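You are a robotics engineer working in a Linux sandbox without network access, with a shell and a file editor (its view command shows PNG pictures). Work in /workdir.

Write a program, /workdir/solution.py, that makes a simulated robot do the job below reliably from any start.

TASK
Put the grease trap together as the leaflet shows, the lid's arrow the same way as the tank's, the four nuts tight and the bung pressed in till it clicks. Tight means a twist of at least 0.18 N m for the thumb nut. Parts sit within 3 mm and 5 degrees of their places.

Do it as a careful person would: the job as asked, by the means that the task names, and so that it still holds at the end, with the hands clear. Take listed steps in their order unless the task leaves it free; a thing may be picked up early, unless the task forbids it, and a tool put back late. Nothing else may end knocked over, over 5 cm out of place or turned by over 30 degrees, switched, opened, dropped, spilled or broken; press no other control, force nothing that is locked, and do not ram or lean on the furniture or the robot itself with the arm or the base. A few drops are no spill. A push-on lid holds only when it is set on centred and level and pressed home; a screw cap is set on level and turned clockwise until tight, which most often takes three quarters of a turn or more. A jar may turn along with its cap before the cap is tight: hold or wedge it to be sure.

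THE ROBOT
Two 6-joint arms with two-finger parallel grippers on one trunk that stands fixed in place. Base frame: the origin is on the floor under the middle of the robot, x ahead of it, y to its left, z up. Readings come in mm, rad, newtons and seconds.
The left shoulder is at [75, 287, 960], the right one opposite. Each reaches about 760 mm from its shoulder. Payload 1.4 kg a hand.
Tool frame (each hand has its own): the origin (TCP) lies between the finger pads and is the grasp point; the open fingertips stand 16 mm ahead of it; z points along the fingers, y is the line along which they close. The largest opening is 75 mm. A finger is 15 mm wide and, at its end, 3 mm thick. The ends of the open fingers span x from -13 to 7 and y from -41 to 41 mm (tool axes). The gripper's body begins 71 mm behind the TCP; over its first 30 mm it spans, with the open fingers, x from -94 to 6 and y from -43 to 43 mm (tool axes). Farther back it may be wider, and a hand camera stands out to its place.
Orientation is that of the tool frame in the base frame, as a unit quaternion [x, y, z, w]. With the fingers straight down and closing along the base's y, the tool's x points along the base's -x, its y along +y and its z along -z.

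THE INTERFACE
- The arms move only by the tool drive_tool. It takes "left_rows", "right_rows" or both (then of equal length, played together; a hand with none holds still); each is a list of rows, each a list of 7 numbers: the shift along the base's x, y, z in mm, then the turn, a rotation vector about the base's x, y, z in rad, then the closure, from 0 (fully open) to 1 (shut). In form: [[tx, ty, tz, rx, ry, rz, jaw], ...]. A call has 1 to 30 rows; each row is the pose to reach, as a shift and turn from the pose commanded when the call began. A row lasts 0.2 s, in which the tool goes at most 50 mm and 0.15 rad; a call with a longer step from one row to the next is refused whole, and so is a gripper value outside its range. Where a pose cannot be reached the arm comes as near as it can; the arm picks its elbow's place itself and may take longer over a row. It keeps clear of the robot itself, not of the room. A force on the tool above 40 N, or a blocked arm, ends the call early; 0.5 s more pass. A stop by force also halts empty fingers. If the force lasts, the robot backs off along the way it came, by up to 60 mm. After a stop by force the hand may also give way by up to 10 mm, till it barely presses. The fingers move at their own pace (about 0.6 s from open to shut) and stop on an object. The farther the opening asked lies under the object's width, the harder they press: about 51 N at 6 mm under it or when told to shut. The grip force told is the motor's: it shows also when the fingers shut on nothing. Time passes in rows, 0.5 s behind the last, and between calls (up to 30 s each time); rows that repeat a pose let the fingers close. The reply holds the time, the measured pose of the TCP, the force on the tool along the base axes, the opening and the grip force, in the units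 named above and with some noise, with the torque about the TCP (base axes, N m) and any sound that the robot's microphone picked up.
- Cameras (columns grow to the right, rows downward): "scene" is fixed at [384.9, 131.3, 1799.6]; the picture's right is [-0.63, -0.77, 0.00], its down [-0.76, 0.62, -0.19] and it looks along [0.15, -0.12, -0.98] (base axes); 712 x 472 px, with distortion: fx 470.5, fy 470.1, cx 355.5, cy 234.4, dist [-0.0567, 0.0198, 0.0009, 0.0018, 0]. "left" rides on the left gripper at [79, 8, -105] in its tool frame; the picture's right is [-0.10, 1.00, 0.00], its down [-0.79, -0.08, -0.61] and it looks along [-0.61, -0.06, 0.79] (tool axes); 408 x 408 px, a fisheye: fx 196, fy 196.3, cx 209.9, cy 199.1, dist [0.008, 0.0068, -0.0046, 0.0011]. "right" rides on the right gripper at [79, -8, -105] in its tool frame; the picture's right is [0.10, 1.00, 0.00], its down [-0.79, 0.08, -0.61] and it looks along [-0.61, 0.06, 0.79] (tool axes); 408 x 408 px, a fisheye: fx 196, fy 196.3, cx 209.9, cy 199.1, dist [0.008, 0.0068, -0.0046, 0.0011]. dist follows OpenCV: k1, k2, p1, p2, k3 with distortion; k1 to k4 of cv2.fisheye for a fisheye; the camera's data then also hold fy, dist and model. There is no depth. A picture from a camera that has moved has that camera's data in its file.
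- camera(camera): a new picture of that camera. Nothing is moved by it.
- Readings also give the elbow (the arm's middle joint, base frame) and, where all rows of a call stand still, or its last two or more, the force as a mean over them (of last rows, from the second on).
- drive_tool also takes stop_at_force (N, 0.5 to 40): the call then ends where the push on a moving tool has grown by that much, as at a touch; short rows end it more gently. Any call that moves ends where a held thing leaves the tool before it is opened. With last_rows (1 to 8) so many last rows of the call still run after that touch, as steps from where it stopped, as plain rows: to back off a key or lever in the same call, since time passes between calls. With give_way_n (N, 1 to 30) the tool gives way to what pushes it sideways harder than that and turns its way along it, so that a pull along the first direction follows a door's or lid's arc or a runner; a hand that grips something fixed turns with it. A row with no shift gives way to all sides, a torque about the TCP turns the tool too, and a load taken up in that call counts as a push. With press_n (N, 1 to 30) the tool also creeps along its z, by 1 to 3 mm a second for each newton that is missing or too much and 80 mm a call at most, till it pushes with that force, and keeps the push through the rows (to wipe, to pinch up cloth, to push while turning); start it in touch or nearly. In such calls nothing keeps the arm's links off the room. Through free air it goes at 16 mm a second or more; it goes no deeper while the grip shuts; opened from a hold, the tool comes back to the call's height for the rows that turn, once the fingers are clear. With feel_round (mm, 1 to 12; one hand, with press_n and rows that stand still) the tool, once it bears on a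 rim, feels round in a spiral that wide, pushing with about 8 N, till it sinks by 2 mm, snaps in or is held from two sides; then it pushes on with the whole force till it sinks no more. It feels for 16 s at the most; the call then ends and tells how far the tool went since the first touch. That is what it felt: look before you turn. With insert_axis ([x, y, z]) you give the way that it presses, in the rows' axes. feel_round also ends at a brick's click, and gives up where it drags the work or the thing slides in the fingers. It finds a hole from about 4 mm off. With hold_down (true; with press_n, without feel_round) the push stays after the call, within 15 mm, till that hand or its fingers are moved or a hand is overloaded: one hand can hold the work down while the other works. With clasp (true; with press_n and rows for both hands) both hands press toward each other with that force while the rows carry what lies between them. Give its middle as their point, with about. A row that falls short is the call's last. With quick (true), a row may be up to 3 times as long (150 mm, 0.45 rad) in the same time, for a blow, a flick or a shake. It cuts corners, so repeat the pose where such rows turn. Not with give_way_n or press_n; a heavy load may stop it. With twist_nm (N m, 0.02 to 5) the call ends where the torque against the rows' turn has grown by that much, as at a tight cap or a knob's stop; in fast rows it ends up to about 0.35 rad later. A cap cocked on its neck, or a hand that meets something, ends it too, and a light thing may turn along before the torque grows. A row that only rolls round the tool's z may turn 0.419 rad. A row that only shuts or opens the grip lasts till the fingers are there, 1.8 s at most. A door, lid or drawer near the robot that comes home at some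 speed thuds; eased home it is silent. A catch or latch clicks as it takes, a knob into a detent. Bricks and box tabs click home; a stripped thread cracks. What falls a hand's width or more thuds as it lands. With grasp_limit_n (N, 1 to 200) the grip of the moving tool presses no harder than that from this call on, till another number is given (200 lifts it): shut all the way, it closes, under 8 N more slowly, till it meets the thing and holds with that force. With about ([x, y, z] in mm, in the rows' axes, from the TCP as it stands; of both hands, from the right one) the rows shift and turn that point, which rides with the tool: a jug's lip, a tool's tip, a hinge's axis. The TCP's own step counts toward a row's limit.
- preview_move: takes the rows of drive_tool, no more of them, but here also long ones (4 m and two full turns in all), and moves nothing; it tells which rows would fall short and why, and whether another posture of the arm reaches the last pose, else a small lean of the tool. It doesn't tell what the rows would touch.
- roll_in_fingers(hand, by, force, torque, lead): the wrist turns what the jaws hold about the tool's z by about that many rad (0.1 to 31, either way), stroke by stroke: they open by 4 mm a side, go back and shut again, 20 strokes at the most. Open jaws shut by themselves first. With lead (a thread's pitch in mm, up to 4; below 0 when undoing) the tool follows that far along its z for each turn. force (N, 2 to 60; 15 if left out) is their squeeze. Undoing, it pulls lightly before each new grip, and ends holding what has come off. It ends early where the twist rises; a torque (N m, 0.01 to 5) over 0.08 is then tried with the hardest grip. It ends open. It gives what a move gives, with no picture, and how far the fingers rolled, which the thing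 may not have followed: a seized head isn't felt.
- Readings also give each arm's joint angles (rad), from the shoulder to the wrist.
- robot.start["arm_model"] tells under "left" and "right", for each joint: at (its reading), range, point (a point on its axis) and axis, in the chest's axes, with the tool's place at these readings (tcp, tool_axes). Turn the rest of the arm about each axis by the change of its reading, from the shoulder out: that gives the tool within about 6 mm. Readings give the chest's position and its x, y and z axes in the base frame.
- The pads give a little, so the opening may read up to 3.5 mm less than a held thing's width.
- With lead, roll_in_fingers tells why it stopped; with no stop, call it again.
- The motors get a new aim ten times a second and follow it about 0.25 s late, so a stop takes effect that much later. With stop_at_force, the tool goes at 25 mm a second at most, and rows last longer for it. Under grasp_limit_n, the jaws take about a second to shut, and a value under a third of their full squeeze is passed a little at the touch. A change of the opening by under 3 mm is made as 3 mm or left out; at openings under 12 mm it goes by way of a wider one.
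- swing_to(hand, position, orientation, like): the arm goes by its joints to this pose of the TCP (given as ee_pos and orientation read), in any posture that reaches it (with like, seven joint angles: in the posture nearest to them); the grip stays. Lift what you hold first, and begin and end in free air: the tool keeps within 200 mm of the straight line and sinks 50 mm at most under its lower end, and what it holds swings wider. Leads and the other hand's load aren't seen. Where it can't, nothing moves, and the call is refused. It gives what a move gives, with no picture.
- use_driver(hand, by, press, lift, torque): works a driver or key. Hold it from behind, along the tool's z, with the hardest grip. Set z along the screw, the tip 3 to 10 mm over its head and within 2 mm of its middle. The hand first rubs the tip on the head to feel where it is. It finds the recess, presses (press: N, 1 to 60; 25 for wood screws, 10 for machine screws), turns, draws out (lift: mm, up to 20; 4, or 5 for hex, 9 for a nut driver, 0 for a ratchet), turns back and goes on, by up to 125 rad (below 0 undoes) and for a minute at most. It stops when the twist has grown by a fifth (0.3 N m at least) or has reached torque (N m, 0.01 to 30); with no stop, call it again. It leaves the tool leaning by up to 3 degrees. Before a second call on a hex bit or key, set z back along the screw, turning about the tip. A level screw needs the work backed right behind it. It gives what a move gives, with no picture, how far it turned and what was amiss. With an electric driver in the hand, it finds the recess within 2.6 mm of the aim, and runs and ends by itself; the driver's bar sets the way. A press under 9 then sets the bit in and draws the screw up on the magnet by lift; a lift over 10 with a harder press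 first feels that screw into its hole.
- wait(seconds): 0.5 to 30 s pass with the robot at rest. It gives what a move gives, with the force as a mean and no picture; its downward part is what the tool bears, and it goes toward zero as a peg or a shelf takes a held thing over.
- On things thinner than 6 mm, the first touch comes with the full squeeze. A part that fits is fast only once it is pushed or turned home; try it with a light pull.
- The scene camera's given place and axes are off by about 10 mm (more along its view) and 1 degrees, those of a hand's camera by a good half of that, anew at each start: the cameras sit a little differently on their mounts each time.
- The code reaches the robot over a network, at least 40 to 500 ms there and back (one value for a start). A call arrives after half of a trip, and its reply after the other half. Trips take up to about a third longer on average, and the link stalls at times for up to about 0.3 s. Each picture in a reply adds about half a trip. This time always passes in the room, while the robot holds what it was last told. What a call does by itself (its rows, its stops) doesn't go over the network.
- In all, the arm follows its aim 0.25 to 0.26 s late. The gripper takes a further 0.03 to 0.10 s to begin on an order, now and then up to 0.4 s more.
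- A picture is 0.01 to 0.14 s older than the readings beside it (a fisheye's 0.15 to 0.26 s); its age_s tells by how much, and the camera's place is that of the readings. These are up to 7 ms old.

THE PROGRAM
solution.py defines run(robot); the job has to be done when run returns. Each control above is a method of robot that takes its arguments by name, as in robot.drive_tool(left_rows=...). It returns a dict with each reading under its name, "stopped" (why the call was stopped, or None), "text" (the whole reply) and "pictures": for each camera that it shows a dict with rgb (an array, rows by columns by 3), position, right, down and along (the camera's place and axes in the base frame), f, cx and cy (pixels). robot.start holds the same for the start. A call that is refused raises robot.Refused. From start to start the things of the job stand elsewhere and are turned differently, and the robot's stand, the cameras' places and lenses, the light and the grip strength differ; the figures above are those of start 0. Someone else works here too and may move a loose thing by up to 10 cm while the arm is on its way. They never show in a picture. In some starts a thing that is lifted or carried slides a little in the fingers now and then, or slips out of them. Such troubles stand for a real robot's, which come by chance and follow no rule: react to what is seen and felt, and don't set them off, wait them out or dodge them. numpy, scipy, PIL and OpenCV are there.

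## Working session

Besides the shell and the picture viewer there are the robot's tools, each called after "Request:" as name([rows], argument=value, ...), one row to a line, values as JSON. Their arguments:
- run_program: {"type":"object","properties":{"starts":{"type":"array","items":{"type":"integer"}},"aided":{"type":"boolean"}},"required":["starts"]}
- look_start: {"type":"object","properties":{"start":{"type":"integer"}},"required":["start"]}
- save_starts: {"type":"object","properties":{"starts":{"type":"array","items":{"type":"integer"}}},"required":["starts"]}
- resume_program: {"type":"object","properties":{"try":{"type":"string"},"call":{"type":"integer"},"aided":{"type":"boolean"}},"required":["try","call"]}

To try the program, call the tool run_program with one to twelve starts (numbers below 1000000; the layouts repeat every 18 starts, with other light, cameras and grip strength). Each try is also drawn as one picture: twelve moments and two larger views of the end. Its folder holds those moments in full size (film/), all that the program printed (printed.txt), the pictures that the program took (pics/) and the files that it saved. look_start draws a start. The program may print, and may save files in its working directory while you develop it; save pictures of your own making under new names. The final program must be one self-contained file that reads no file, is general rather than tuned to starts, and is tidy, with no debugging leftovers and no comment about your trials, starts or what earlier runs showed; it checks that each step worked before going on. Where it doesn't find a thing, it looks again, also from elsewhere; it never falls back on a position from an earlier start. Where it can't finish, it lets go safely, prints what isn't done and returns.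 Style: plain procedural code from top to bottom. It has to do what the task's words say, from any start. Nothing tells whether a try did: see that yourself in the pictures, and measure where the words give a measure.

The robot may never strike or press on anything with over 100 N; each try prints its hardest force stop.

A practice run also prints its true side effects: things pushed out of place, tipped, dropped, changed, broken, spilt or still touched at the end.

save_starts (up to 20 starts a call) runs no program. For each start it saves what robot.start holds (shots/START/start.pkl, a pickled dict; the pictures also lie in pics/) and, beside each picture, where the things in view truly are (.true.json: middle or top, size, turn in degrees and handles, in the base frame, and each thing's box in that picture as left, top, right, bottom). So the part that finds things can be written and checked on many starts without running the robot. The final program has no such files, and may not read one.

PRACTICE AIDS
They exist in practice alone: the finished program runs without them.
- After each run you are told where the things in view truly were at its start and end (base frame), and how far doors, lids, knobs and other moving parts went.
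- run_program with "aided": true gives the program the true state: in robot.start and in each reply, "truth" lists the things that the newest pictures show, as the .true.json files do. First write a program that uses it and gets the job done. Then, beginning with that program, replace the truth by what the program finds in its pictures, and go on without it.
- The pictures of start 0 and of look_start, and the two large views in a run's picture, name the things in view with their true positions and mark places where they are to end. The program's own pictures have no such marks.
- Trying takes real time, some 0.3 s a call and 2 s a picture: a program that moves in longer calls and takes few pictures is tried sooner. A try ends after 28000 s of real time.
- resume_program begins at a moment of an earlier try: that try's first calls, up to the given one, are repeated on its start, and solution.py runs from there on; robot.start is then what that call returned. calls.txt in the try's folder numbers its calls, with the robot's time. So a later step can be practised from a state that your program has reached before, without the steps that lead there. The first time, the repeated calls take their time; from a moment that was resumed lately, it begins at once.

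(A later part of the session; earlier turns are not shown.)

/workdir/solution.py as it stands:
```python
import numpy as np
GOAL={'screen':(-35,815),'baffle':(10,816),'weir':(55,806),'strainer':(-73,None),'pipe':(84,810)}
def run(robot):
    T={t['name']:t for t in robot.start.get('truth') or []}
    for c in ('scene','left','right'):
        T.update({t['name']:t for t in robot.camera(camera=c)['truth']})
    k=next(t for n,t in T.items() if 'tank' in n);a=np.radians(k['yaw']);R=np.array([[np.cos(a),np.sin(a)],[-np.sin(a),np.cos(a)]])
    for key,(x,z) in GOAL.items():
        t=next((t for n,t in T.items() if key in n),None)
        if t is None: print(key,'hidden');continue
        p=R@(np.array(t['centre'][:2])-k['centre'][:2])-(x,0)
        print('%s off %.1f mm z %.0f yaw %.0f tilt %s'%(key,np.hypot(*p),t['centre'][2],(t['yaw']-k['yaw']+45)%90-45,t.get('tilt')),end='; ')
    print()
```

Request:
resume_program(try="090_start276", call=295, aided=true)

```text
start 276: the program ran to its end; ended at 589 s after 3 calls; force stops 0; side effects: gt nut is still touched; picture: runs/102_start276/film.png
truly, at the start (base frame, mm): grease trap tank middle [584.0, -67.0, 818.0], turned -95.0 degrees; perforated screen middle [583.0, -358.0, 797.0], turned -95.0 degrees; arched baffle middle [592.0, -258.0, 798.0], turned -95.0 degrees; low weir middle [588.0, -308.0, 788.0], turned -95.0 degrees; crumb strainer middle [449.0, -271.0, 798.0], turned -5.0 degrees; outlet pipe middle [440.0, -381.0, 792.0], turned -95.0 degrees; trap lid middle [564.0, 198.0, 768.0], turned -5.0 degrees; thumb nut middle [448.0, 70.0, 761.0], turned -95.0 degrees; thumb nut middle [443.0, 10.0, 761.0], turned -95.0 degrees; thumb nut middle [438.0, -50.0, 761.0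], turned -95.0 degrees; thumb nut middle [433.0, -109.0, 761.0], turned -95.0 degrees; inspection bung middle [428.0, -169.0, 765.0], turned -95.0 degrees; white parts board middle [542.0, -63.0, 754.0], turned -95.0 degrees
truly, at the end (base frame, mm): grease trap tank middle [545.0, -62.0, 818.0], turned -73.0 degrees; outlet pipe middle [571.0, -142.0, 810.0], turned -118.0 degrees; trap lid middle [546.0, -62.0, 881.0], turned -73.0 degrees; thumb nut middle [448.0, 70.0, 761.0], turned -95.0 degrees; thumb nut middle [441.0, 9.0, 761.0], turned -94.0 degrees; thumb nut middle [438.0, -50.0, 761.0], turned -95.0 degrees; thumb nut middle [428.0, -112.0, 794.0], turned -95.0 degrees; inspection bung middle [427.0, -169.0, 765.0], turned -95.0 degrees; white parts board middle [542.0, -64.0, 754.0], turned -95.0 degrees; grease trap leaflet middle [879.0, -91.0, 873.0], turned -105.0 degrees
screen off 1.3 mm z 815 yaw 0 tilt 0; baffle off 1.2 mm z 816 yaw 0 tilt 0; weir off 1.1 mm z 806 yaw 0 tilt 0; strainer off 1.2 mm z 816 yaw 0 tilt 0; pipe off 1.5 mm z 810 yaw -45 tilt 0;
```

```bash
cd /workdir && cp solution.py dev/measure_stub.py && cp final_v2.py solution.py && cmp final_v2.py solution.py && echo restored && python3 -m pyflakes solution.py 2>&1 | head; grep -n -i -E "truth|open\(|pickle|imwrite|#dev|start [0-9]|trial|debug" solution.py | head; sed -n 1,420p solution.py
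```

```text
restored
python3.13: No module named pyflakes
1212:    known, trials = (S.parent[name], S.base[name], S.x.copy(), S.cov.copy()), []
1217:            trials.append((fit["score"], guess))
1219:    if trials:
1220:        put(name, parent, max(trials, key=lambda trial: trial[0])[1], sigma)
1222:    return bool(trials)
"""Assembles the grease trap: screen, baffle, weir, strainer, pipe, lid, four thumb nuts, bung.

Lengths are in mm, angles in rad, poses are 4 x 4 matrices.  Every thing is found by fitting the
edges of its known shape to the pictures.  One Kalman filter holds the poses of the things and the
errors of the arms and cameras, so each picture also makes the next move more exact.
"""
from itertools import product
from types import SimpleNamespace

import cv2
import numpy as np
from scipy.ndimage import gaussian_filter1d
from scipy.spatial import ConvexHull
from scipy.spatial.transform import Rotation

DEG = np.pi / 180
UP = np.array([0., 0., 1.])
RANDOM = np.random.default_rng(1)


# ---------------------------------------------------------------- poses

def rot_x(a):
    c, s = np.cos(a), np.sin(a)
    return np.array([[1, 0, 0], [0, c, -s], [0, s, c]])


def rot_y(a):
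    c, s = np.cos(a), np.sin(a)
    return np.array([[c, 0, s], [0, 1, 0], [-s, 0, c]])


def rot_z(a):
    c, s = np.cos(a), np.sin(a)
    return np.array([[c, -s, 0], [s, c, 0], [0, 0, 1]])


def pose(p=(0, 0, 0), R=np.eye(3)):
    M = np.eye(4)
    M[:3, :3], M[:3, 3] = R, p
    return M


def inverse(M):
    return pose(-M[:3, :3].T @ M[:3, 3], M[:3, :3].T)


def apply(M, points):
    return np.asarray(points, float) @ M[:3, :3].T + M[:3, 3]


def nudge(v):
    """The pose that shifts by v[:3] and turns by the rotation vector v[3:]."""
    return pose(v[:3], cv2.Rodrigues(np.array(v[3:6], float))[0])


def turn_vector(R):
    return Rotation.from_matrix(R).as_rotvec()


def between(A, B):
    """The nudge, in the axes of A, that takes A to B."""
    M = inverse(A) @ B
    return np.r_[M[:3, 3], turn_vector(M[:3, :3])]


def size_of(step, lever=57):
    """A nudge's length in mm, with its turn counted at the end of a lever."""
    return np.linalg.norm(np.r_[step[:3], lever * step[3:]])


def unit(v):
    return v / (np.linalg.norm(v, axis=-1, keepdims=True) + 1e-12)


def heading(v):
    return np.arctan2(v[1], v[0])


# ---------------------------------------------------------------- shapes
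# A shape has edge samples, to be found in pictures, and convex solids, which hide and obstruct.
# Sample columns: point, tangent, normals of both faces, widths of both faces, length, kind, colour.

SHARP, SMOOTH, PRINTED = 0, 1, 2
ANY, RED, ORANGE = (0, 0, 0), (1, -.6, -.4), (.8, 0, -.8)
YELLOW, BLUE, DARK, LIGHT = (.5, .5, -1), (-1, 0, 1), (-.58, -.58, -.58), (.58, .58, .58)


def edge(a, b, n1, n2, w1, w2, kind, colour):
    length = np.linalg.norm(b - a)
    count = int(length / 2.03) + 1
    points = a + np.outer((np.arange(count) + .5) / count, b - a)
    rest = np.r_[(b - a) / length, n1, n2, w1, w2, length / count, kind, colour]
    return np.hstack([points, np.tile(rest, (count, 1))])


def rectangle(x0, x1, y0, y1, radius=0):
    corners = []
    for k, (x, y) in enumerate([(x1 - radius, y1 - radius), (x0 + radius, y1 - radius),
                                (x0 + radius, y0 + radius), (x1 - radius, y0 + radius)]):
        for a in (k + np.linspace(0, 1, 6 if radius else 1)) * np.pi / 2:
            corners.append((x + radius * np.cos(a), y + radius * np.sin(a)))
    return np.array(corners)


def circle(radius, x=0, y=0, sides=28):
    a = np.arange(sides) * 2 * np.pi / sides
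    return np.c_[x + radius * np.cos(a), y + radius * np.sin(a)]


def outline_edges(outline, z0, z1, colour=ANY, top=True, bottom=True, upright=True, rim=99):
    """Edges of an upright prism; a clockwise outline is a hole, and z0 == z1 is a printed mark."""
    ring = np.c_[outline, np.zeros(len(outline))]
    along = np.roll(ring, -1, 0) - ring
    size = np.linalg.norm(along, axis=1)
    out = np.cross(unit(along), UP)
    rim = min(rim, np.ptp(outline, axis=0).min())
    parts = []
    for k, a in enumerate(ring):
        b = a + along[k]
        if top:
            kind = PRINTED if z0 == z1 else SHARP
            parts.append(edge(a + z1 * UP, b + z1 * UP, UP, out[k], rim, z1 - z0, kind, colour))
        if bottom and z1 > z0:
            parts.append(edge(a + z0 * UP, b + z0 * UP, -UP, out[k], rim, z1 - z0, SHARP, colour))
        if upright and z1 > z0:
            kind = SMOOTH if out[k] @ out[k - 1] > .8 else SHARP
            parts.append(edge(a + z0 * UP, a + z1 * UP, out[k - 1], out[k], size[k - 1], size[k], kind, colour))
    return np.vstack(parts)


def hull(points):
    planes = ConvexHull(points).equations
    return planes[np.unique(planes.round(4), axis=0, return_index=True)[1]]


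def block(outline, z0, z1):
    return hull([(x, y, z) for x, y in outline for z in (z0, z1)])


def shape(edges=(), solids=()):
    return {"edges": np.vstack([np.zeros((0, 19)), *edges]), "solids": list(solids)}


def prism(outline, z0, z1, colour=ANY, **which):
    return shape([outline_edges(outline, z0, z1, colour, **which)],
                 [block(outline[::2] if len(outline) > 20 else outline, z0, z1)])


def mark(outline, z, colour=ANY):
    return shape([outline_edges(outline, z, z, colour)])


def rim(outline, z0, z1, width=99):
    return shape([outline_edges(outline[::-1], z0, z1, bottom=False, upright=False, rim=width)])


def walls(x0, y0, x1, y1, z0, z1):
    """Four solids that leave the middle, 2 * x0 by 2 * y0, free."""
    return shape(solids=[block(rectangle(*r), z0, z1) for r in
                         [(x0, x1, -y1, y1), (-x1, -x0, -y1, y1), (-x1, x1, y0, y1), (-x1, x1, -y1, -y0)]])


def plate(half, height, colour=ANY):
    """A thin plate; its corners count several times, as they alone show its height when it is seen edge-on."""
    part = prism(rectangle(-1.5, 1.5, -half, half), 0, height, colour)
    edges = part["edges"]
    corners = edges[abs(edges[:, 3]) > .9] * np.r_[0, np.ones(13), 2, np.ones(4)]
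    return shape([edges, *[corners] * 3], part["solids"])


def notched(part, half, height, colour):
    """A plate with a notch in its lower edge."""
    _, width, top = part["edges"][:, :3].max(0)
    notch = outline_edges(rectangle(0, height, -half, half)[::-1], -1.5, 1.5, colour, upright=False)
    edges = joined(part, placed(pose(R=rot_y(-90 * DEG)), shape([notch])))["edges"]
    return shape([edges[(abs(edges[:, 1]) > half - .1) | (edges[:, 2] > .1)]],
                 [block(rectangle(-1.5, 1.5, y0, y1), z, top)
                  for y0, y1, z in ((-width, -half, 0), (-width, width, height), (half, width, 0))])


def placed(M, part):
    edges, R = part["edges"].copy(), M[:3, :3]
    edges[:, :12] = (edges[:, :12].reshape(-1, 3) @ R.T).reshape(-1, 12)
    edges[:, :3] += M[:3, 3]
    return shape([edges], [planes @ inverse(M) for planes in part["solids"]])


def joined(*parts):
    return shape([p["edges"] for p in parts], [s for p in parts for s in p["solids"]])


# ---------------------------------------------------------------- edges in pictures

def camera_pose(picture):
    u, _, v = np.linalg.svd(np.column_stack([picture["right"], picture["down"], picture["along"]]))
    return pose(picture["position"], u @ v)


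def project(picture, X):
    """Pixels of points given in the camera's frame."""
    k = picture["dist"]
    if picture.get("model") == "fisheye":
        r = np.hypot(X[..., 0], X[..., 1]) + 1e-9
        t = np.arctan2(r, X[..., 2])
        s = t * np.polyval([k[3], k[2], k[1], k[0], 1], t * t) / r
        x, y = X[..., 0] * s, X[..., 1] * s
    else:
        a, b = X[..., 0] / X[..., 2], X[..., 1] / X[..., 2]
        r2 = a * a + b * b
        s = np.polyval([k[4], k[1], k[0], 1], r2)
        x = a * s + 2 * k[2] * a * b + k[3] * (r2 + 2 * a * a)
        y = b * s + k[2] * (r2 + 2 * b * b) + 2 * k[3] * a * b
    return np.stack([picture["cx"] + picture["f"] * x, picture["cy"] + picture["fy"] * y], -1)


def hidden(points, solids, margin):
    """Which points (camera frame) lie behind one of the solids, grown by the margin."""
    if not solids or not len(points):
        return np.zeros(len(points), bool)
    planes = np.vstack(solids)
    first = np.cumsum([0] + [len(s) for s in solids[:-1]])
    slope = points @ planes[:, :3].T + 1e-9
    t = (margin - planes[:, 3]) / slope
    enter = np.maximum.reduceat(np.where(slope < 0, t, 0), first, axis=1)
    leave = np.minimum.reduceat(np.where(slope > 0, t, 1), first, axis=1)
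    return (enter < leave).any(1)


def in_picture(picture, X, uv, border=6):
    height, width = picture["rgb"].shape[:2]
    inside = (uv > border).all(-1) & (uv < (width - border, height - border)).all(-1)
    if picture.get("model") == "fisheye":
        return inside & (np.hypot(uv[..., 0] - picture["cx"], uv[..., 1] - picture["cy"]) < 1.09 * picture["f"])
    return inside & (X[..., 2] > 0)


def visible_samples(picture, part, M, blockers, spacing=3.):
    """The samples of a shape at pose M (camera frame) that should show, about `spacing` pixels apart."""
    seen = placed(M, part)
    e = seen["edges"]
    X, kind = e[:, :3], e[:, 15]
    sight, scale = -unit(X), picture["f"] / np.linalg.norm(X, axis=1)
    face1, face2 = (sight * e[:, 6:9]).sum(1), (sight * e[:, 9:12]).sum(1)
    contour = np.where(kind == PRINTED, face1 > .08, face1 * face2 < 0)
    crease = (kind == SHARP) & (np.minimum(face1 * e[:, 12], face2 * e[:, 13]) * scale > 2.5)
    uv = project(picture, X)
    step = (project(picture, X + .1 * e[:, 3:6]) - uv) * 10
    pixels = np.linalg.norm(step, axis=1) * e[:, 14]
    ids = np.flatnonzero((contour | crease) & in_picture(picture, X, uv))
    ids = ids[np.diff(np.floor(np.cumsum(pixels[ids]) / spacing), prepend=0) > 0]
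    ids = ids[~hidden(X[ids], seen["solids"], -.25)]
    ids = ids[~hidden(X[ids], blockers, 0)]
    normal = unit(step[ids]) @ [[0, 1], [-1, 0]]
    outward = np.where(kind[ids, None] == PRINTED, 0, e[ids, 6:9]) + e[ids, 9:12]
    normal *= np.sign(((project(picture, X[ids] + .1 * outward) - uv[ids]) * normal).sum(1) + 1e-12)[:, None]
    jacobian = np.stack([((project(picture, apply(M @ nudge(d), part["edges"][ids, :3])) - uv[ids]) * normal).sum(1)
                         for d in np.eye(6) * 1e-4], 1) * 1e4
    return {"ids": ids, "uv": uv[ids], "normal": normal, "jacobian": jacobian,
            "colour": e[ids, 16:19] * contour[ids, None], "weight": np.where(contour[ids], 1, .6)}


def edge_peaks(picture, samples, reach):
    """Offsets (pixels) and strengths of the edges that cross each sample's normal."""
    if "float" not in picture:
        picture["float"] = picture["rgb"].astype(np.float32)
    r = np.arange(-reach - 3, reach + 3.01, .5)
    normal = samples["normal"][:, None]
    line = samples["uv"][:, None] + r[:, None] * normal
    profile = 0
    for k in (-1.6, -.55, .55, 1.6):
        at = (line + k * normal @ [[0, 1], [-1, 0]]).astype(np.float32)
        profile = profile + cv2.remap(picture["float"], at, None, cv2.INTER_LINEAR, borderMode=cv2.BORDER_REPLICATE) / 4
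    slope = gaussian_filter1d(profile, 1.3, axis=1, order=1) * 2
    signed = np.maximum(-(slope * samples["colour"][:, None]).sum(2), 0)
    e = np.where(samples["colour"].any(1)[:, None], signed, np.linalg.norm(slope, axis=2))
    before, here, after = e[:, 5:-7], e[:, 6:-6], e[:, 7:-5]
    peak = (here > before) & (here >= after)
    offset = r[6:-6] + np.where(peak, .25 * (after - before) / (2 * here - before - after + 1e-6), 0)
    strongest = cv2.dilate(e, np.ones((1, 17), np.uint8))[:, 6:-6]
    strength = peak * here ** 2 / (here ** 2 + 5. ** 2) * np.sqrt(here / (strongest + 1e-6))
    order = np.argsort(-strength, axis=1)[:, :3 + reach // 2]
    return np.take_along_axis(offset, order, 1), np.take_along_axis(strength, order, 1)


def edge_odds(offset, strength, shift, blur, reach):
    """How much likelier than clutter each peak is for a sample that lies `shift` along its normal."""
    clutter = (strength.sum(-1, keepdims=True) + 1) / (2 * reach + 6)
    return strength * np.exp(-.5 * ((offset - shift) / blur) ** 2) / (2.5 * blur * clutter)


def search_edges(picture, samples, mean, cov):
    """Tries many nudges around the expected one and gives the best few that differ."""
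    J = samples["jacobian"]
    spread = np.sqrt(np.quantile(((J @ cov) * J).sum(1), .97))
    reach = int(np.clip(3.5 * spread + 3, 5, 60))
    offset, strength = edge_peaks(picture, samples, reach)
    grid = np.arange(-reach, reach + .01, .5)
    prior, metric, worth = np.linalg.inv(cov), J.T @ J / len(J), min(.3, 60 / len(J))
    tries = mean + np.vstack([np.zeros(6), RANDOM.multivariate_normal(np.zeros(6), 1.5 * cov, 3000)])
    blur = max(spread / 4, 1.2)
    for level in range(12):
        odds = edge_odds(offset[:, None], strength[:, None], grid[None, :, None], blur, reach).sum(2)
        table = np.pad(np.log(.4 + odds) * samples["weight"][:, None], ((0, 0), (1, 1)), constant_values=-.5)
        cells = np.clip(np.rint(2 * (tries @ J.T + reach)).astype(int) + 1, 0, len(grid) + 1)
        score = worth * table[np.arange(len(J)), cells].sum(1) - .5 * (((tries - mean) @ prior) * (tries - mean)).sum(1)
        order, best = np.argsort(-score)[:600], []
        while len(order) and len(best) < 12:
            best.append(tries[order[0]])
            apart = tries[order] - best[-1]
            order = order[((apart @ metric) * apart).sum(1) > (1.2 * blur) ** 2]
        if blur <= 1.2 and level >= 2:
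            break
        local = np.linalg.inv(prior + metric / (.6 * blur) ** 2)
        steps = RANDOM.multivariate_normal(np.zeros(6), local, 120) * np.linspace(0, 1.3, 120)[:, None]
        tries = (np.array(best)[:, None] + steps).reshape(-1, 6)
        blur = max(blur * .75, 1.2)
    return best[:4]


def refine_edges(picture, part, expected, M, prior, blockers):
    """Settles the pose M on the nearest edges; None if too little of the shape shows."""
    for blurs in ((1.6, 1.3, 1.1, 1.), (.9, .8, .7, .7, .7)):
        samples = visible_samples(picture, part, M, blockers)
        J, step = samples["jacobian"], np.zeros(6)
        if len(J) < 8:
            return None
        offset, strength = edge_peaks(picture, samples, 5)
        worth, away = min(.3, 60 / len(J)), between(expected, M)
        for blur in blurs:
            odds = edge_odds(offset, strength, (J @ step)[:, None], blur, 5)
            match = odds.sum(1) / (.4 + odds.sum(1))
            target = (odds * offset).sum(1) / (odds.sum(1) + 1e-9)
            weight = match * samples["weight"] * worth / .5 ** 2
            information = (J.T * weight) @ J
            pull = (J.T * weight) @ target
            step = np.linalg.solve(information + prior, pull - prior @ away)
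        M = M @ nudge(step)
    away = between(expected, M)
    return {"pose": M, "information": information, "pull": pull - information @ step, "count": len(J),
            "match": np.average(match, weights=samples["weight"]),
            "score": worth * np.log(.4 + odds.sum(1)) @ samples["weight"] - .5 * away @ prior @ away}


def fit_shape(picture, part, expected, cov, blockers):
    """Finds a shape near its expected pose (camera frame); cov is that of a nudge in its own axes."""
    samples = visible_samples(picture, part, expected, blockers, 4.)
    if len(samples["ids"]) < 8:
        return None
    prior = np.linalg.inv(cov)
    fits = [refine_edges(picture, part, expected, expected @ nudge(v), prior, blockers)
            for v in search_edges(picture, samples, np.zeros(6), cov)]
    return max(filter(None, fits), key=lambda fit: fit["score"], default=None)


# ---------------------------------------------------------------- the things of the job
# Each frame has its origin in the middle of the thing's underside; the arrows of tank and lid are +x.

FLANGE_TOP, STUD_TOP, RIB_TOP, TANK_FLOOR, SPIGOT_TOP, LID_THICKNESS = 114, 132, 106, 18, 38, 6
WALL = np.array([109, 64])
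STUDS = [(-108, 74), (108, 74), (108, -74), (-108, -74)]
SLOT_X = {"screen": -35, "baffle": 10, "weir": 55}
PLATE_HEIGHT, HALF_PLATE = {"screen": 90, "baffle": 92, "weir": 72}, 60.8
RACK_X = {"screen": 290, "baffle": 190, "weir": 240}
STRAINER_X, SPIGOT_X, BUNG_HOLE_X, BUNG_PLUG, THREAD_PITCH = -73, 84, 80, 6.2, 1
NUTS = ["nut 1", "nut 2", "nut 3", "nut 4"]
FACING_FRONT = rot_x(90 * DEG)
SIEVE = mark(rectangle(11.2, 78.8, -49.4, 49.4), 1.5, DARK)
LID_LABEL = mark(rectangle(-60.2, 60.2, -60.2, -29.9), LID_THICKNESS, YELLOW)

SHAPES = {
    "trunk": prism(rectangle(-110, 185, -455, 455), 815, 880),  # the plate under the arms, well grown
    "board": joined(mark(rectangle(-359.5, 359.5, -139.3, 139.3, 8), 0),
                    shape(solids=[block(rectangle(-360, 360, -140, 140), -12, 0),
                                  block(circle(13, 115, -105, 12), 0, 4)]),
                    shape(solids=[block(rectangle(x - 8, x + 8, 4, 128), 0, 17) for x in RACK_X.values()])),
    "tank": joined(
        mark(rectangle(-122, 122, -86, 86, 8), FLANGE_TOP),
        rim(rectangle(-107, 107, -62, 62), TANK_FLOOR, FLANGE_TOP, 15),
        walls(107, 62, 122, 86, FLANGE_TOP - 3, FLANGE_TOP),
        walls(107, 62, 109.5, 64.5, 14, FLANGE_TOP - 2),
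        shape([outline_edges(rectangle(-109.2, 109.2, -64, 64), 13, FLANGE_TOP - 3, top=False)],
              [block(rectangle(-108, 108, -63, 63), 14, TANK_FLOOR)]),
        placed(pose((0, -65.2, 0), FACING_FRONT), mark(rectangle(-60, 60, 58.9, 88.6), 0, YELLOW)),
        placed(pose((0, 0, 84), rot_y(-90 * DEG)), prism(circle(19.8), 109.5, 132)),
        placed(pose((0, 0, 40), rot_y(90 * DEG)), prism(circle(19.3), 109.5, 132.3, DARK)),
        shape(solids=[block(rectangle(x - 5, x + 5, y - 5, y + 5), TANK_FLOOR, RIB_TOP)
                      for x in SLOT_X.values() for y in (-57, 57)]),
        prism(circle(10.3, SPIGOT_X), TANK_FLOOR, SPIGOT_TOP, bottom=False),
        *[prism(circle(2.8, x, y, 16), FLANGE_TOP, STUD_TOP) for x, y in STUDS]),
    "screen": joined(plate(HALF_PLATE, PLATE_HEIGHT["screen"]),
                     *[placed(pose(R=rot_z(turn) @ rot_y(-90 * DEG)), SIEVE) for turn in (0, np.pi)]),
    "baffle": notched(plate(HALF_PLATE, PLATE_HEIGHT["baffle"], BLUE), 45, 28, BLUE),
    "weir": plate(HALF_PLATE, PLATE_HEIGHT["weir"], YELLOW),
    "strainer": joined(shape([outline_edges(rectangle(-57.6, 57.6, -28.6, 28.6), 0, 78, rim=2.5)]),
                       rim(rectangle(-55.2, 55.2, -26, 26), 0, 78, 2.5),
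                       shape(solids=[block(rectangle(-57.6, 57.6, -28.6, 28.6), 0, 78)]),
                       prism(rectangle(-5.8, 5.8, -25.5, 25.5), 78, 91.5, bottom=False)),
    "pipe": joined(prism(circle(13.9), 0, 80), rim(circle(10.9), 0, 80, 3)),
    "lid": joined(prism(rectangle(-121.8, 121.8, -85.8, 85.8, 8), 0, LID_THICKNESS),
                  prism(rectangle(-38.5, 38.5, -7.3, 7.3), LID_THICKNESS, 31.6),
                  LID_LABEL,
                  rim(circle(11.3, BUNG_HOLE_X), 0, LID_THICKNESS),
                  *[rim(circle(3.5, x, y, 12), 0, LID_THICKNESS) for x, y in STUDS]),
    "bung": joined(prism(circle(9.1), .5, BUNG_PLUG, ORANGE, top=False, upright=False),
                   prism(circle(14.4), BUNG_PLUG, 10.5, ORANGE), prism(circle(8.5), 10.5, 24, bottom=False)),
    **{nut: joined(prism(circle(13.25), 5.5, 18, RED), prism(circle(7.8), 0, 5.5, RED, top=False),
                   mark(circle(3, sides=12), 18, DARK)) for nut in NUTS},
}
# Down in the dark tank, only the strainer's bright rim and its handle show.
STRAINER_IN_TANK = joined(mark(rectangle(-58.5, 58.5, -29, 29), 78.9, LIGHT),
                          mark(rectangle(-55.2, 55.2, -25.7, 25.7)[::-1], 78.9, LIGHT),
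                          shape(solids=[block(rectangle(-57.6, 57.6, -28.6, 28.6), 0, 78.9)]),
                          prism(rectangle(-5.8, 5.8, -25.5, 25.5), 78.9, 92, bottom=False))
CLOSED_TANK = joined(SHAPES["tank"], placed(pose((0, 0, FLANGE_TOP)), SHAPES["lid"]))

# Where the parts board keeps each part.  This only tells where to look first.
BOARD_PLACE = {"tank": pose((0, 42, 0)), "strainer": pose((215, -75, 0)), "pipe": pose((325, -75, 0)),
               "lid": pose((-262, 0, 0), rot_z(90 * DEG)), "bung": pose((115, -105, 1)),
               **{name: pose((x, 66, 0)) for name, x in RACK_X.items()},
```

```bash
cd /workdir && ls runs/090_start265; grep -n -i -E "stop|force" runs/090_start265/calls.txt | head; wc -l runs/090_start265/calls.txt; awk '{print $1,$2,$4}' runs/090_start265/calls.txt | sed -n 290,480p | awk '{printf "%s:%s:%s ", $1,$2,substr($3,1,4)} END{print ""}' | fold -w 220
```

```text
calls.txt
film
film.png
pics
printed.txt
solution.py
810 runs/090_start265/calls.txt
290:457.3:came 291:458.6:driv 292:458.8:came 293:460.1:driv 294:460.2:came 295:465.4:driv 296:465.6:came 297:467.5:driv 298:469.2:driv 299:469.4:came 300:474.0:driv 301:474.2:came 302:475.9:driv 303:476.1:came 304:477.2:
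driv 305:478.1:driv 306:482.0:driv 307:484.7:driv 308:484.9:came 309:486.0:driv 310:489.8:driv 311:492.5:driv 312:492.7:came 313:493.8:driv 314:497.8:driv 315:500.5:driv 316:500.7:came 317:501.9:driv 318:505.7:driv 319:5
08.6:driv 320:508.8:came 321:509.9:driv 322:513.6:driv 323:516.3:driv 324:516.4:came 325:517.7:driv 326:518.7:driv 327:522.6:driv 328:525.3:driv 329:525.5:came 330:526.6:driv 331:530.6:driv 332:533.3:driv 333:533.5:came 
334:534.6:driv 335:535.5:driv 336:539.2:driv 337:541.9:driv 338:542.1:came 339:543.3:driv 340:544.4:driv 341:548.1:driv 342:551.0:driv 343:551.1:came 344:552.2:driv 345:553.1:driv 346:557.0:driv 347:559.7:driv 348:559.9:
came 349:561.1:driv 350:564.8:driv 351:567.5:driv 352:567.7:came 353:568.8:driv 354:569.7:driv 355:573.4:driv 356:576.1:driv 357:576.3:came 358:577.5:driv 359:578.4:driv 360:582.1:driv 361:584.8:driv 362:585.0:came 363:5
86.1:driv 364:587.2:driv 365:590.9:driv 366:593.6:driv 367:593.8:came 368:594.9:driv 369:599.2:driv 370:601.1:driv 371:601.3:came 372:602.4:driv 373:603.3:driv 374:607.6:driv 375:609.5:driv 376:609.7:came 377:610.9:driv 
378:615.4:driv 379:617.5:driv 380:617.6:came 381:618.8:driv 382:619.6:driv 383:622.5:driv 384:624.0:driv 385:624.2:came 386:625.3:driv 387:628.5:driv 388:630.0:driv 389:631.9:driv 390:642.4:driv 391:642.6:came 392:643.9:
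wait 393:644.0:came 394:645.3:wait 395:645.5:came 396:647.5:driv 397:647.7:came 398:649.1:driv 399:650.8:driv 400:651.0:came 401:652.3:driv 402:653.2:driv 403:654.1:driv 404:654.3:came 405:656.0:driv 406:657.9:driv 407:6
59.2:driv 408:659.4:came 409:664.4:driv 410:664.6:came 411:665.2:came 412:666.9:driv 413:667.0:came 414:668.4:driv 415:669.2:driv 416:669.4:came 417:670.7:driv 418:671.6:driv 419:672.5:driv 420:672.7:came 421:678.0:driv 
422:678.2:came 423:680.0:driv 424:681.7:driv 425:681.9:came 426:687.2:driv 427:687.4:came 428:688.6:wait 429:688.8:came 430:690.5:driv 431:690.7:came 432:691.8:driv 433:695.7:driv 434:698.5:driv 435:698.6:came 436:699.9:
wait 437:700.1:came 438:704.1:driv 439:706.8:driv 440:707.0:came 441:708.3:wait 442:708.4:came 443:712.4:driv 444:715.2:driv 445:715.4:came 446:716.5:driv 447:717.4:driv 448:721.3:driv 449:724.0:driv 450:724.2:came 451:7
25.5:wait 452:725.7:came 453:726.8:driv 454:730.7:driv 455:733.4:driv 456:733.6:came 457:734.9:wait 458:735.0:came 459:739.1:driv 460:741.9:driv 461:742.1:came 462:743.4:wait 463:743.6:came 464:747.8:driv 465:750.5:driv 
466:750.6:came 467:751.9:wait 468:752.1:came 469:756.3:driv 470:759.0:driv 471:759.2:came 472:760.5:wait 473:760.7:came 474:765.0:driv 475:767.8:driv 476:768.0:came 477:769.2:wait 478:769.4:came 479:770.6:driv 480:774.3:
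driv 
```

Request:
run_program(starts=[277,278,279,280,281,282,283,284,285,286,287,288])

```text
start 277: the program ran to its end; ended at 1330 s after 806 calls; force stops 0; side effects: none; picture: runs/103_start277/film.png
truly, at the start (base frame, mm): grease trap tank middle [451.0, 395.0, 818.0], turned -43.0 degrees; perforated screen middle [679.0, 215.0, 797.0], turned -43.0 degrees; arched baffle middle [606.0, 283.0, 798.0], turned -43.0 degrees; low weir middle [643.0, 249.0, 788.0], turned -43.0 degrees; crumb strainer middle [528.0, 163.0, 798.0], turned 47.0 degrees; outlet pipe middle [609.0, 88.0, 792.0], turned -43.0 degrees; trap lid middle [230.0, 543.0, 768.0], turned 47.0 degrees; thumb nut middle [259.0, 372.0, 761.0], turned -43.0 degrees; thumb nut middle [303.0, 332.0, 761.0], turned -43.0 degrees; thumb nut middle [347.0, 291.0, 761.0], turned -43.0 degrees; thumb nut middle [391.0, 250.0, 761.0], turned -43.0 degrees; inspection bung middle [435.0, 209.0, 765.0], turned -43.0 degrees; white parts board middle [422.0, 364.0, 754.0], turned -43.0 degrees
truly, at the end (base frame, mm): grease trap tank middle [450.0, 395.0, 818.0], turned -43.0 degrees; trap lid middle [451.0, 395.0, 881.0], turned -43.0 degrees; thumb nut middle [321.0, 414.0, 880.0], turned -16.0 degrees; thumb nut middle [479.0, 267.0, 880.0], turned -48.0 degrees; thumb nut middle [421.0, 523.0, 880.0], turned -32.0 degrees; thumb nut middle [580.0, 375.0, 880.0], turned -47.0 degrees; inspection bung middle [510.0, 340.0, 877.0], turned -72.0 degrees; white parts board middle [422.0, 364.0, 754.0], turned -43.0 degrees; grease trap leaflet middle [651.0, 618.0, 873.0], turned -32.0 degrees
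nut 3: tightened with 0.50 N m
nut 4: tightened with 0.35 N m
nut 2: tightened with 0.63 N m
nut 1: tightened with 0.65 N m
The grease trap is put together.

start 278: the program ran to its end; ended at 1525 s after 931 calls; force stops 0; side effects: none; picture: runs/103_start278/film.png
truly, at the start (base frame, mm): grease trap tank middle [491.0, 412.0, 818.0], turned -50.0 degrees; perforated screen middle [698.0, 207.0, 797.0], turned -50.0 degrees; arched baffle middle [633.0, 283.0, 798.0], turned -50.0 degrees; low weir middle [665.0, 245.0, 788.0], turned -50.0 degrees; crumb strainer middle [542.0, 173.0, 798.0], turned 40.0 degrees; outlet pipe middle [613.0, 89.0, 792.0], turned -50.0 degrees; trap lid middle [289.0, 584.0, 768.0], turned 40.0 degrees; thumb nut middle [298.0, 412.0, 761.0], turned -50.0 degrees; thumb nut middle [337.0, 366.0, 761.0], turned -50.0 degrees; thumb nut middle [376.0, 321.0, 761.0], turned -50.0 degrees; thumb nut middle [415.0, 275.0, 761.0], turned -50.0 degrees; inspection bung middle [454.0, 229.0, 765.0], turned -50.0 degrees; white parts board middle [459.0, 385.0, 754.0], turned -50.0 degrees
truly, at the end (base frame, mm): grease trap tank middle [491.0, 412.0, 818.0], turned -50.0 degrees; trap lid middle [491.0, 411.0, 881.0], turned -50.0 degrees; thumb nut middle [365.0, 446.0, 880.0], turned -108.0 degrees; thumb nut middle [504.0, 282.0, 880.0], turned -60.0 degrees; thumb nut middle [617.0, 377.0, 880.0], turned -110.0 degrees; thumb nut middle [478.0, 542.0, 880.0], turned -71.0 degrees; inspection bung middle [543.0, 350.0, 877.0], turned -4.0 degrees; white parts board middle [459.0, 385.0, 754.0], turned -50.0 degrees; tart middle [200.0, 741.0, 754.0], turned -168.0 degrees
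centring the strainer: the strainer stands aside of its place
nut 4: tightened with 0.59 N m
nut 3: tightened with 0.48 N m
near right nut: the nut 1 has moved
nut 2: tightened with 0.46 N m
near left nut: the nut 1 stood too near the tank
nut 1: tightened with 0.69 N m
The grease trap is put together.

start 279: the program ran to its end; ended at 1533 s after 1037 calls; force stops 0; side effects: none; picture: runs/103_start279/film.png
truly, at the start (base frame, mm): grease trap tank middle [569.0, -61.0, 818.0], turned -93.0 degrees; perforated screen middle [579.0, -352.0, 797.0], turned -93.0 degrees; arched baffle middle [584.0, -252.0, 798.0], turned -93.0 degrees; low weir middle [581.0, -302.0, 788.0], turned -93.0 degrees; crumb strainer middle [442.0, -270.0, 798.0], turned -3.0 degrees; outlet pipe middle [436.0, -380.0, 792.0], turned -93.0 degrees; trap lid middle [541.0, 202.0, 768.0], turned -3.0 degrees; thumb nut middle [429.0, 71.0, 761.0], turned -93.0 degrees; thumb nut middle [426.0, 11.0, 761.0], turned -93.0 degrees; thumb nut middle [423.0, -49.0, 761.0], turned -93.0 degrees; thumb nut middle [420.0, -109.0, 761.0], turned -93.0 degrees; inspection bung middle [417.0, -169.0, 765.0], turned -93.0 degrees; white parts board middle [527.0, -59.0, 754.0], turned -93.0 degrees
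truly, at the end (base frame, mm): grease trap tank middle [569.0, -40.0, 818.0], turned -95.0 degrees; trap lid middle [570.0, -41.0, 881.0], turned -95.0 degrees; thumb nut middle [634.0, -153.0, 880.0], turned 157.0 degrees; thumb nut middle [504.0, 74.0, 880.0], turned -149.0 degrees; thumb nut middle [487.0, -142.0, 880.0], turned -147.0 degrees; thumb nut middle [652.0, 62.0, 880.0], turned 168.0 degrees; inspection bung middle [564.0, -120.0, 877.0], turned -79.0 degrees
lid: the lid has moved
nut 4: tightened with 0.78 N m
nut 1: tightened with 0.57 N m
nut 3: tightened with 0.51 N m
nut 2: tightened with 0.60 N m
The grease trap is put together.

start 280: the program ran to its end; ended at 1243 s after 829 calls; force stops 0; side effects: none; picture: runs/103_start280/film.png
truly, at the start (base frame, mm): grease trap tank middle [462.0, 369.0, 818.0], turned -41.0 degrees; perforated screen middle [698.0, 198.0, 797.0], turned -41.0 degrees; arched baffle middle [622.0, 263.0, 798.0], turned -41.0 degrees; low weir middle [660.0, 231.0, 788.0], turned -41.0 degrees; crumb strainer middle [549.0, 140.0, 798.0], turned 49.0 degrees; outlet pipe middle [633.0, 69.0, 792.0], turned -41.0 degrees; trap lid middle [236.0, 508.0, 768.0], turned 49.0 degrees; thumb nut middle [272.0, 339.0, 761.0], turned -41.0 degrees; thumb nut middle [317.0, 300.0, 761.0], turned -41.0 degrees; thumb nut middle [363.0, 261.0, 761.0], turned -41.0 degrees; thumb nut middle [408.0, 222.0, 761.0], turned -41.0 degrees; inspection bung middle [454.0, 182.0, 765.0], turned -41.0 degrees; white parts board middle [435.0, 337.0, 754.0], turned -41.0 degrees
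truly, at the end (base frame, mm): grease trap tank middle [462.0, 369.0, 818.0], turned -41.0 degrees; trap lid middle [461.0, 369.0, 881.0], turned -41.0 degrees; thumb nut middle [332.0, 383.0, 880.0], turned -10.0 degrees; thumb nut middle [495.0, 242.0, 880.0], turned 18.0 degrees; thumb nut middle [592.0, 354.0, 880.0], turned -43.0 degrees; inspection bung middle [522.0, 316.0, 877.0], turned -101.0 degrees; white parts board middle [435.0, 337.0, 754.0], turned -41.0 degrees; grease trap leaflet middle [599.0, 611.0, 873.0], turned -38.0 degrees; tart middle [200.0, 741.0, 754.0], turned -168.0 degrees
centring the strainer: the strainer stands aside of its place
nut 4: tightened with 0.53 N m
nut 3: tightened with 0.53 N m
nut 2: tightened with 0.53 N m
nut 1: tightened with 0.53 N m
The grease trap is put together.

start 281: the program ran to its end; ended at 1231 s after 730 calls; force stops 0; side effects: none; picture: runs/103_start281/film.png
truly, at the start (base frame, mm): grease trap tank middle [445.0, -15.0, 818.0], turned -87.0 degrees; perforated screen middle [486.0, -303.0, 797.0], turned -87.0 degrees; arched baffle middle [480.0, -203.0, 798.0], turned -87.0 degrees; low weir middle [483.0, -253.0, 788.0], turned -87.0 degrees; crumb strainer middle [341.0, -237.0, 798.0], turned 3.0 degrees; outlet pipe middle [347.0, -346.0, 792.0], turned -87.0 degrees; trap lid middle [388.0, 244.0, 768.0], turned 3.0 degrees; thumb nut middle [291.0, 101.0, 761.0], turned -87.0 degrees; thumb nut middle [295.0, 41.0, 761.0], turned -87.0 degrees; thumb nut middle [298.0, -19.0, 761.0], turned -87.0 degrees; thumb nut middle [302.0, -79.0, 761.0], turned -87.0 degrees; inspection bung middle [305.0, -138.0, 765.0], turned -87.0 degrees; white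 parts board middle [403.0, -18.0, 754.0], turned -87.0 degrees
truly, at the end (base frame, mm): grease trap tank middle [445.0, -15.0, 818.0], turned -87.0 degrees; trap lid middle [445.0, -16.0, 881.0], turned -87.0 degrees; thumb nut middle [365.0, 89.0, 880.0], turned -83.0 degrees; thumb nut middle [377.0, -127.0, 880.0], turned 169.0 degrees; thumb nut middle [524.0, -119.0, 880.0], turned 152.0 degrees; thumb nut middle [513.0, 96.0, 880.0], turned -71.0 degrees; inspection bung middle [449.0, -96.0, 877.0], turned -71.0 degrees; tart middle [516.0, 433.0, 754.0], turned 147.0 degrees; tart middle [516.0, 516.0, 754.0], turned 90.0 degrees; tart middle [600.0, 433.0, 754.0], turned -99.0 degrees; baking tray middle [600.0, 474.0, 744.0], turned 90.0 degrees; tart middle [600.0, 516.0, 754.0], turned -156.0 degrees; pizza box left front ear middle [481.0, 664.0, 741.0], turned to -0.0 degrees (shut 90.0, open 0.0)
truly, parts that move: pizza box left front ear turns from 90 (shut) to 0 (open) degrees: -0 at the start, -0 to -0 on the way, -0 at the end
nut 4: tightened with 0.34 N m
nut 3: tightened with 0.40 N m
nut 2: tightened with 0.42 N m
nut 1: tightened with 0.31 N m
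The grease trap is put together.

start 282: the program ran to its end; ended at 1599 s after 833 calls; force stops 0; side effects: none; picture: runs/103_start282/film.png
truly, at the start (base frame, mm): grease trap tank middle [466.0, 373.0, 818.0], turned -50.0 degrees; perforated screen middle [671.0, 166.0, 797.0], turned -50.0 degrees; arched baffle middle [606.0, 243.0, 798.0], turned -50.0 degrees; low weir middle [638.0, 205.0, 788.0], turned -50.0 degrees; crumb strainer middle [514.0, 133.0, 798.0], turned 40.0 degrees; outlet pipe middle [585.0, 49.0, 792.0], turned -50.0 degrees; trap lid middle [266.0, 547.0, 768.0], turned 40.0 degrees; thumb nut middle [273.0, 375.0, 761.0], turned -50.0 degrees; thumb nut middle [312.0, 329.0, 761.0], turned -50.0 degrees; thumb nut middle [350.0, 283.0, 761.0], turned -50.0 degrees; thumb nut middle [389.0, 237.0, 761.0], turned -50.0 degrees; inspection bung middle [427.0, 191.0, 765.0], turned -50.0 degrees; white parts board middle [434.0, 346.0, 754.0], turned -50.0 degrees
truly, at the end (base frame, mm): grease trap tank middle [465.0, 373.0, 818.0], turned -50.0 degrees; trap lid middle [466.0, 373.0, 881.0], turned -50.0 degrees; thumb nut middle [339.0, 409.0, 880.0], turned -29.0 degrees; thumb nut middle [478.0, 243.0, 880.0], turned -43.0 degrees; thumb nut middle [591.0, 338.0, 880.0], turned -43.0 degrees; thumb nut middle [453.0, 504.0, 880.0], turned 25.0 degrees; inspection bung middle [518.0, 312.0, 877.0], turned -80.0 degrees; white parts board middle [434.0, 346.0, 754.0], turned -50.0 degrees; tart middle [200.0, 741.0, 754.0], turned -168.0 degrees
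nut 4: tightened with 0.75 N m
nut 3: tightened with 0.65 N m
nut 2: tightened with 0.64 N m
nut 1: tightened with 0.41 N m
The grease trap is put together.

start 283: the program ran to its end; ended at 1417 s after 943 calls; force stops 0; side effects: none; picture: runs/103_start283/film.png
truly, at the start (base frame, mm): grease trap tank middle [452.0, 374.0, 818.0], turned -43.0 degrees; perforated screen middle [681.0, 195.0, 797.0], turned -43.0 degrees; arched baffle middle [608.0, 263.0, 798.0], turned -43.0 degrees; low weir middle [644.0, 229.0, 788.0], turned -43.0 degrees; crumb strainer middle [531.0, 142.0, 798.0], turned 47.0 degrees; outlet pipe middle [612.0, 68.0, 792.0], turned -43.0 degrees; trap lid middle [230.0, 520.0, 768.0], turned 47.0 degrees; thumb nut middle [260.0, 350.0, 761.0], turned -43.0 degrees; thumb nut middle [304.0, 310.0, 761.0], turned -43.0 degrees; thumb nut middle [348.0, 269.0, 761.0], turned -43.0 degrees; thumb nut middle [393.0, 228.0, 761.0], turned -43.0 degrees; inspection bung middle [437.0, 188.0, 765.0], turned -43.0 degrees; white parts board middle [423.0, 343.0, 754.0], turned -43.0 degrees
truly, at the end (base frame, mm): grease trap tank middle [452.0, 374.0, 818.0], turned -43.0 degrees; trap lid middle [451.0, 373.0, 881.0], turned -43.0 degrees; thumb nut middle [322.0, 392.0, 880.0], turned 1.0 degrees; thumb nut middle [481.0, 246.0, 880.0], turned -55.0 degrees; thumb nut middle [581.0, 355.0, 880.0], turned -39.0 degrees; thumb nut middle [422.0, 501.0, 880.0], turned -11.0 degrees; inspection bung middle [510.0, 318.0, 877.0], turned 78.0 degrees; white parts board middle [423.0, 343.0, 754.0], turned -43.0 degrees; tart middle [200.0, 741.0, 754.0], turned -168.0 degrees
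centring the strainer: the strainer stands aside of its place
centring the strainer: the strainer stands aside of its place
pipe: the pipe does not go onto its spigot
nut 4: tightened with 0.47 N m
nut 3: tightened with 0.55 N m
nut 2: tightened with 0.37 N m
nut 1: tightened with 0.40 N m
The grease trap is put together.

start 284: the program ran to its end; ended at 1375 s after 810 calls; force stops 0; side effects: none; picture: runs/103_start284/film.png
truly, at the start (base frame, mm): grease trap tank middle [472.0, 393.0, 818.0], turned -37.0 degrees; perforated screen middle [719.0, 240.0, 797.0], turned -37.0 degrees; arched baffle middle [638.0, 299.0, 798.0], turned -37.0 degrees; low weir middle [679.0, 270.0, 788.0], turned -37.0 degrees; crumb strainer middle [575.0, 171.0, 798.0], turned 53.0 degrees; outlet pipe middle [663.0, 106.0, 792.0], turned -37.0 degrees; trap lid middle [236.0, 516.0, 768.0], turned 53.0 degrees; thumb nut middle [284.0, 350.0, 761.0], turned -37.0 degrees; thumb nut middle [332.0, 314.0, 761.0], turned -37.0 degrees; thumb nut middle [380.0, 278.0, 761.0], turned -37.0 degrees; thumb nut middle [428.0, 242.0, 761.0], turned -37.0 degrees; inspection bung middle [476.0, 207.0, 765.0], turned -37.0 degrees; white parts board middle [447.0, 360.0, 754.0], turned -37.0 degrees
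truly, at the end (base frame, mm): grease trap tank middle [471.0, 393.0, 818.0], turned -37.0 degrees; trap lid middle [472.0, 393.0, 881.0], turned -37.0 degrees; thumb nut middle [340.0, 398.0, 880.0], turned -9.0 degrees; thumb nut middle [514.0, 269.0, 880.0], turned -32.0 degrees; thumb nut middle [602.0, 388.0, 880.0], turned -51.0 degrees; thumb nut middle [429.0, 517.0, 880.0], turned -22.0 degrees; inspection bung middle [536.0, 346.0, 877.0], turned -7.0 degrees; white parts board middle [447.0, 360.0, 754.0], turned -37.0 degrees
nut 4: tightened with 0.55 N m
nut 3: tightened with 0.59 N m
nut 2: tightened with 0.51 N m
nut 1: tightened with 0.57 N m
The grease trap is put together.

start 285: the program ran to its end; ended at 1285 s after 873 calls; force stops 0; side effects: none; picture: runs/103_start285/film.png
truly, at the start (base frame, mm): grease trap tank middle [451.0, 365.0, 818.0], turned -46.0 degrees; perforated screen middle [670.0, 173.0, 797.0], turned -46.0 degrees; arched baffle middle [601.0, 245.0, 798.0], turned -46.0 degrees; low weir middle [636.0, 209.0, 788.0], turned -46.0 degrees; crumb strainer middle [517.0, 129.0, 798.0], turned 44.0 degrees; outlet pipe middle [594.0, 50.0, 792.0], turned -46.0 degrees; trap lid middle [239.0, 524.0, 768.0], turned 44.0 degrees; thumb nut middle [259.0, 352.0, 761.0], turned -46.0 degrees; thumb nut middle [300.0, 309.0, 761.0], turned -46.0 degrees; thumb nut middle [342.0, 266.0, 761.0], turned -46.0 degrees; thumb nut middle [384.0, 223.0, 761.0], turned -46.0 degrees; inspection bung middle [426.0, 180.0, 765.0], turned -46.0 degrees; white parts board middle [421.0, 336.0, 754.0], turned -46.0 degrees
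truly, at the end (base frame, mm): grease trap tank middle [451.0, 365.0, 818.0], turned -46.0 degrees; trap lid middle [451.0, 365.0, 881.0], turned -46.0 degrees; thumb nut middle [473.0, 236.0, 880.0], turned -44.0 degrees; thumb nut middle [323.0, 391.0, 880.0], turned -28.0 degrees; thumb nut middle [579.0, 339.0, 880.0], turned -40.0 degrees; thumb nut middle [429.0, 494.0, 880.0], turned -16.0 degrees; inspection bung middle [507.0, 307.0, 877.0], turned 75.0 degrees; white parts board middle [421.0, 336.0, 754.0], turned -46.0 degrees; tart middle [200.0, 741.0, 754.0], turned -168.0 degrees
centring the strainer: the strainer stands aside of its place
nut 4: tightened with 0.45 N m
nut 3: tightened with 0.41 N m
nut 1: tightened with 0.36 N m
nut 2: tightened with 0.43 N m
bung: the bung is not in the fingers
The grease trap is put together.

start 286: the program ran to its end; ended at 1334 s after 849 calls; force stops 0; side effects: none; picture: runs/103_start286/film.png
truly, at the start (base frame, mm): grease trap tank middle [489.0, 391.0, 818.0], turned -48.0 degrees; perforated screen middle [702.0, 193.0, 797.0], turned -48.0 degrees; arched baffle middle [635.0, 267.0, 798.0], turned -48.0 degrees; low weir middle [668.0, 230.0, 788.0], turned -48.0 degrees; crumb strainer middle [547.0, 154.0, 798.0], turned 42.0 degrees; outlet pipe middle [621.0, 72.0, 792.0], turned -48.0 degrees; trap lid middle [281.0, 556.0, 768.0], turned 42.0 degrees; thumb nut middle [296.0, 385.0, 761.0], turned -48.0 degrees; thumb nut middle [336.0, 340.0, 761.0], turned -48.0 degrees; thumb nut middle [377.0, 296.0, 761.0], turned -48.0 degrees; thumb nut middle [417.0, 252.0, 761.0], turned -48.0 degrees; inspection bung middle [458.0, 207.0, 765.0], turned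 -48.0 degrees; white parts board middle [458.0, 363.0, 754.0], turned -48.0 degrees; grease trap leaflet middle [620.0, 603.0, 873.0], turned -43.0 degrees; tart middle [200.0, 741.0, 754.0], turned -168.0 degrees
truly, at the end (base frame, mm): grease trap tank middle [488.0, 391.0, 818.0], turned -48.0 degrees; trap lid middle [489.0, 392.0, 881.0], turned -48.0 degrees; thumb nut middle [361.0, 422.0, 880.0], turned -15.0 degrees; thumb nut middle [506.0, 262.0, 880.0], turned -44.0 degrees; thumb nut middle [616.0, 361.0, 880.0], turned -107.0 degrees; thumb nut middle [471.0, 521.0, 880.0], turned -14.0 degrees; inspection bung middle [542.0, 333.0, 878.0], turned -26.0 degrees; white parts board middle [458.0, 363.0, 754.0], turned -48.0 degrees; grease trap leaflet middle [620.0, 603.0, 873.0], turned -43.0 degrees; tart middle [200.0, 741.0, 754.0], turned -168.0 degrees
nut 4: tightened with 0.42 N m
nut 3: tightened with 0.50 N m
nut 2: tightened with 0.37 N m
nut 1: tightened with 0.44 N m
The grease trap is put together.

start 287: the program ran to its end; ended at 1244 s after 766 calls; force stops 0; side effects: none; picture: runs/103_start287/film.png
truly, at the start (base frame, mm): grease trap tank middle [450.0, 365.0, 818.0], turned -42.0 degrees; perforated screen middle [682.0, 190.0, 797.0], turned -42.0 degrees; arched baffle middle [608.0, 256.0, 798.0], turned -42.0 degrees; low weir middle [645.0, 223.0, 788.0], turned -42.0 degrees; crumb strainer middle [533.0, 134.0, 798.0], turned 48.0 degrees; outlet pipe middle [615.0, 61.0, 792.0], turned -42.0 degrees; trap lid middle [226.0, 507.0, 768.0], turned 48.0 degrees; thumb nut middle [259.0, 338.0, 761.0], turned -42.0 degrees; thumb nut middle [303.0, 298.0, 761.0], turned -42.0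 degrees; thumb nut middle [348.0, 258.0, 761.0], turned -42.0 degrees; thumb nut middle [393.0, 218.0, 761.0], turned -42.0 degrees; inspection bung middle [438.0, 178.0, 765.0], turned -42.0 degrees; white parts board middle [422.0, 333.0, 754.0], turned -42.0 degrees
truly, at the end (base frame, mm): grease trap tank middle [449.0, 364.0, 818.0], turned -42.0 degrees; trap lid middle [450.0, 364.0, 881.0], turned -42.0 degrees; thumb nut middle [319.0, 381.0, 880.0], turned 5.0 degrees; thumb nut middle [481.0, 237.0, 880.0], turned -134.0 degrees; thumb nut middle [579.0, 348.0, 880.0], turned -42.0 degrees; inspection bung middle [509.0, 311.0, 877.0], turned 94.0 degrees; white parts board middle [422.0, 333.0, 754.0], turned -42.0 degrees; tart middle [200.0, 741.0, 754.0], turned -168.0 degrees
nut 3: tightened with 0.44 N m
nut 4: tightened with 0.49 N m
nut 2: tightened with 0.44 N m
nut 1: tightened with 0.39 N m
The grease trap is put together.

start 288: the program ran to its end; ended at 1483 s after 1090 calls; force stops 0; side effects: none; picture: runs/103_start288/film.png
truly, at the start (base frame, mm): grease trap tank middle [565.0, -80.0, 818.0], turned -93.0 degrees; perforated screen middle [576.0, -371.0, 797.0], turned -93.0 degrees; arched baffle middle [580.0, -271.0, 798.0], turned -93.0 degrees; low weir middle [578.0, -321.0, 788.0], turned -93.0 degrees; crumb strainer middle [438.0, -290.0, 798.0], turned -3.0 degrees; outlet pipe middle [433.0, -400.0, 792.0], turned -93.0 degrees; trap lid middle [534.0, 183.0, 768.0], turned -3.0 degrees; thumb nut middle [423.0, 51.0, 761.0], turned -93.0 degrees; thumb nut middle [421.0, -9.0, 761.0], turned -93.0 degrees; thumb nut middle [418.0, -69.0, 761.0], turned -93.0 degrees;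 thumb nut middle [415.0, -129.0, 761.0], turned -93.0 degrees; inspection bung middle [413.0, -189.0, 765.0], turned -93.0 degrees; white parts board middle [523.0, -78.0, 754.0], turned -93.0 degrees
truly, at the end (base frame, mm): grease trap tank middle [557.0, -57.0, 818.0], turned -92.0 degrees; trap lid middle [557.0, -58.0, 881.0], turned -92.0 degrees; thumb nut middle [486.0, 53.0, 880.0], turned -177.0 degrees; thumb nut middle [480.0, -163.0, 880.0], turned -156.0 degrees; thumb nut middle [628.0, -167.0, 880.0], turned -124.0 degrees; thumb nut middle [634.0, 49.0, 880.0], turned -149.0 degrees; inspection bung middle [555.0, -137.0, 877.0], turned -92.0 degrees
nut 4: tightened with 0.57 N m
nut 3: tightened with 0.60 N m
nut 2: tightened with 0.44 N m
nut 1: tightened with 0.63 N m
The grease trap is put together.
```

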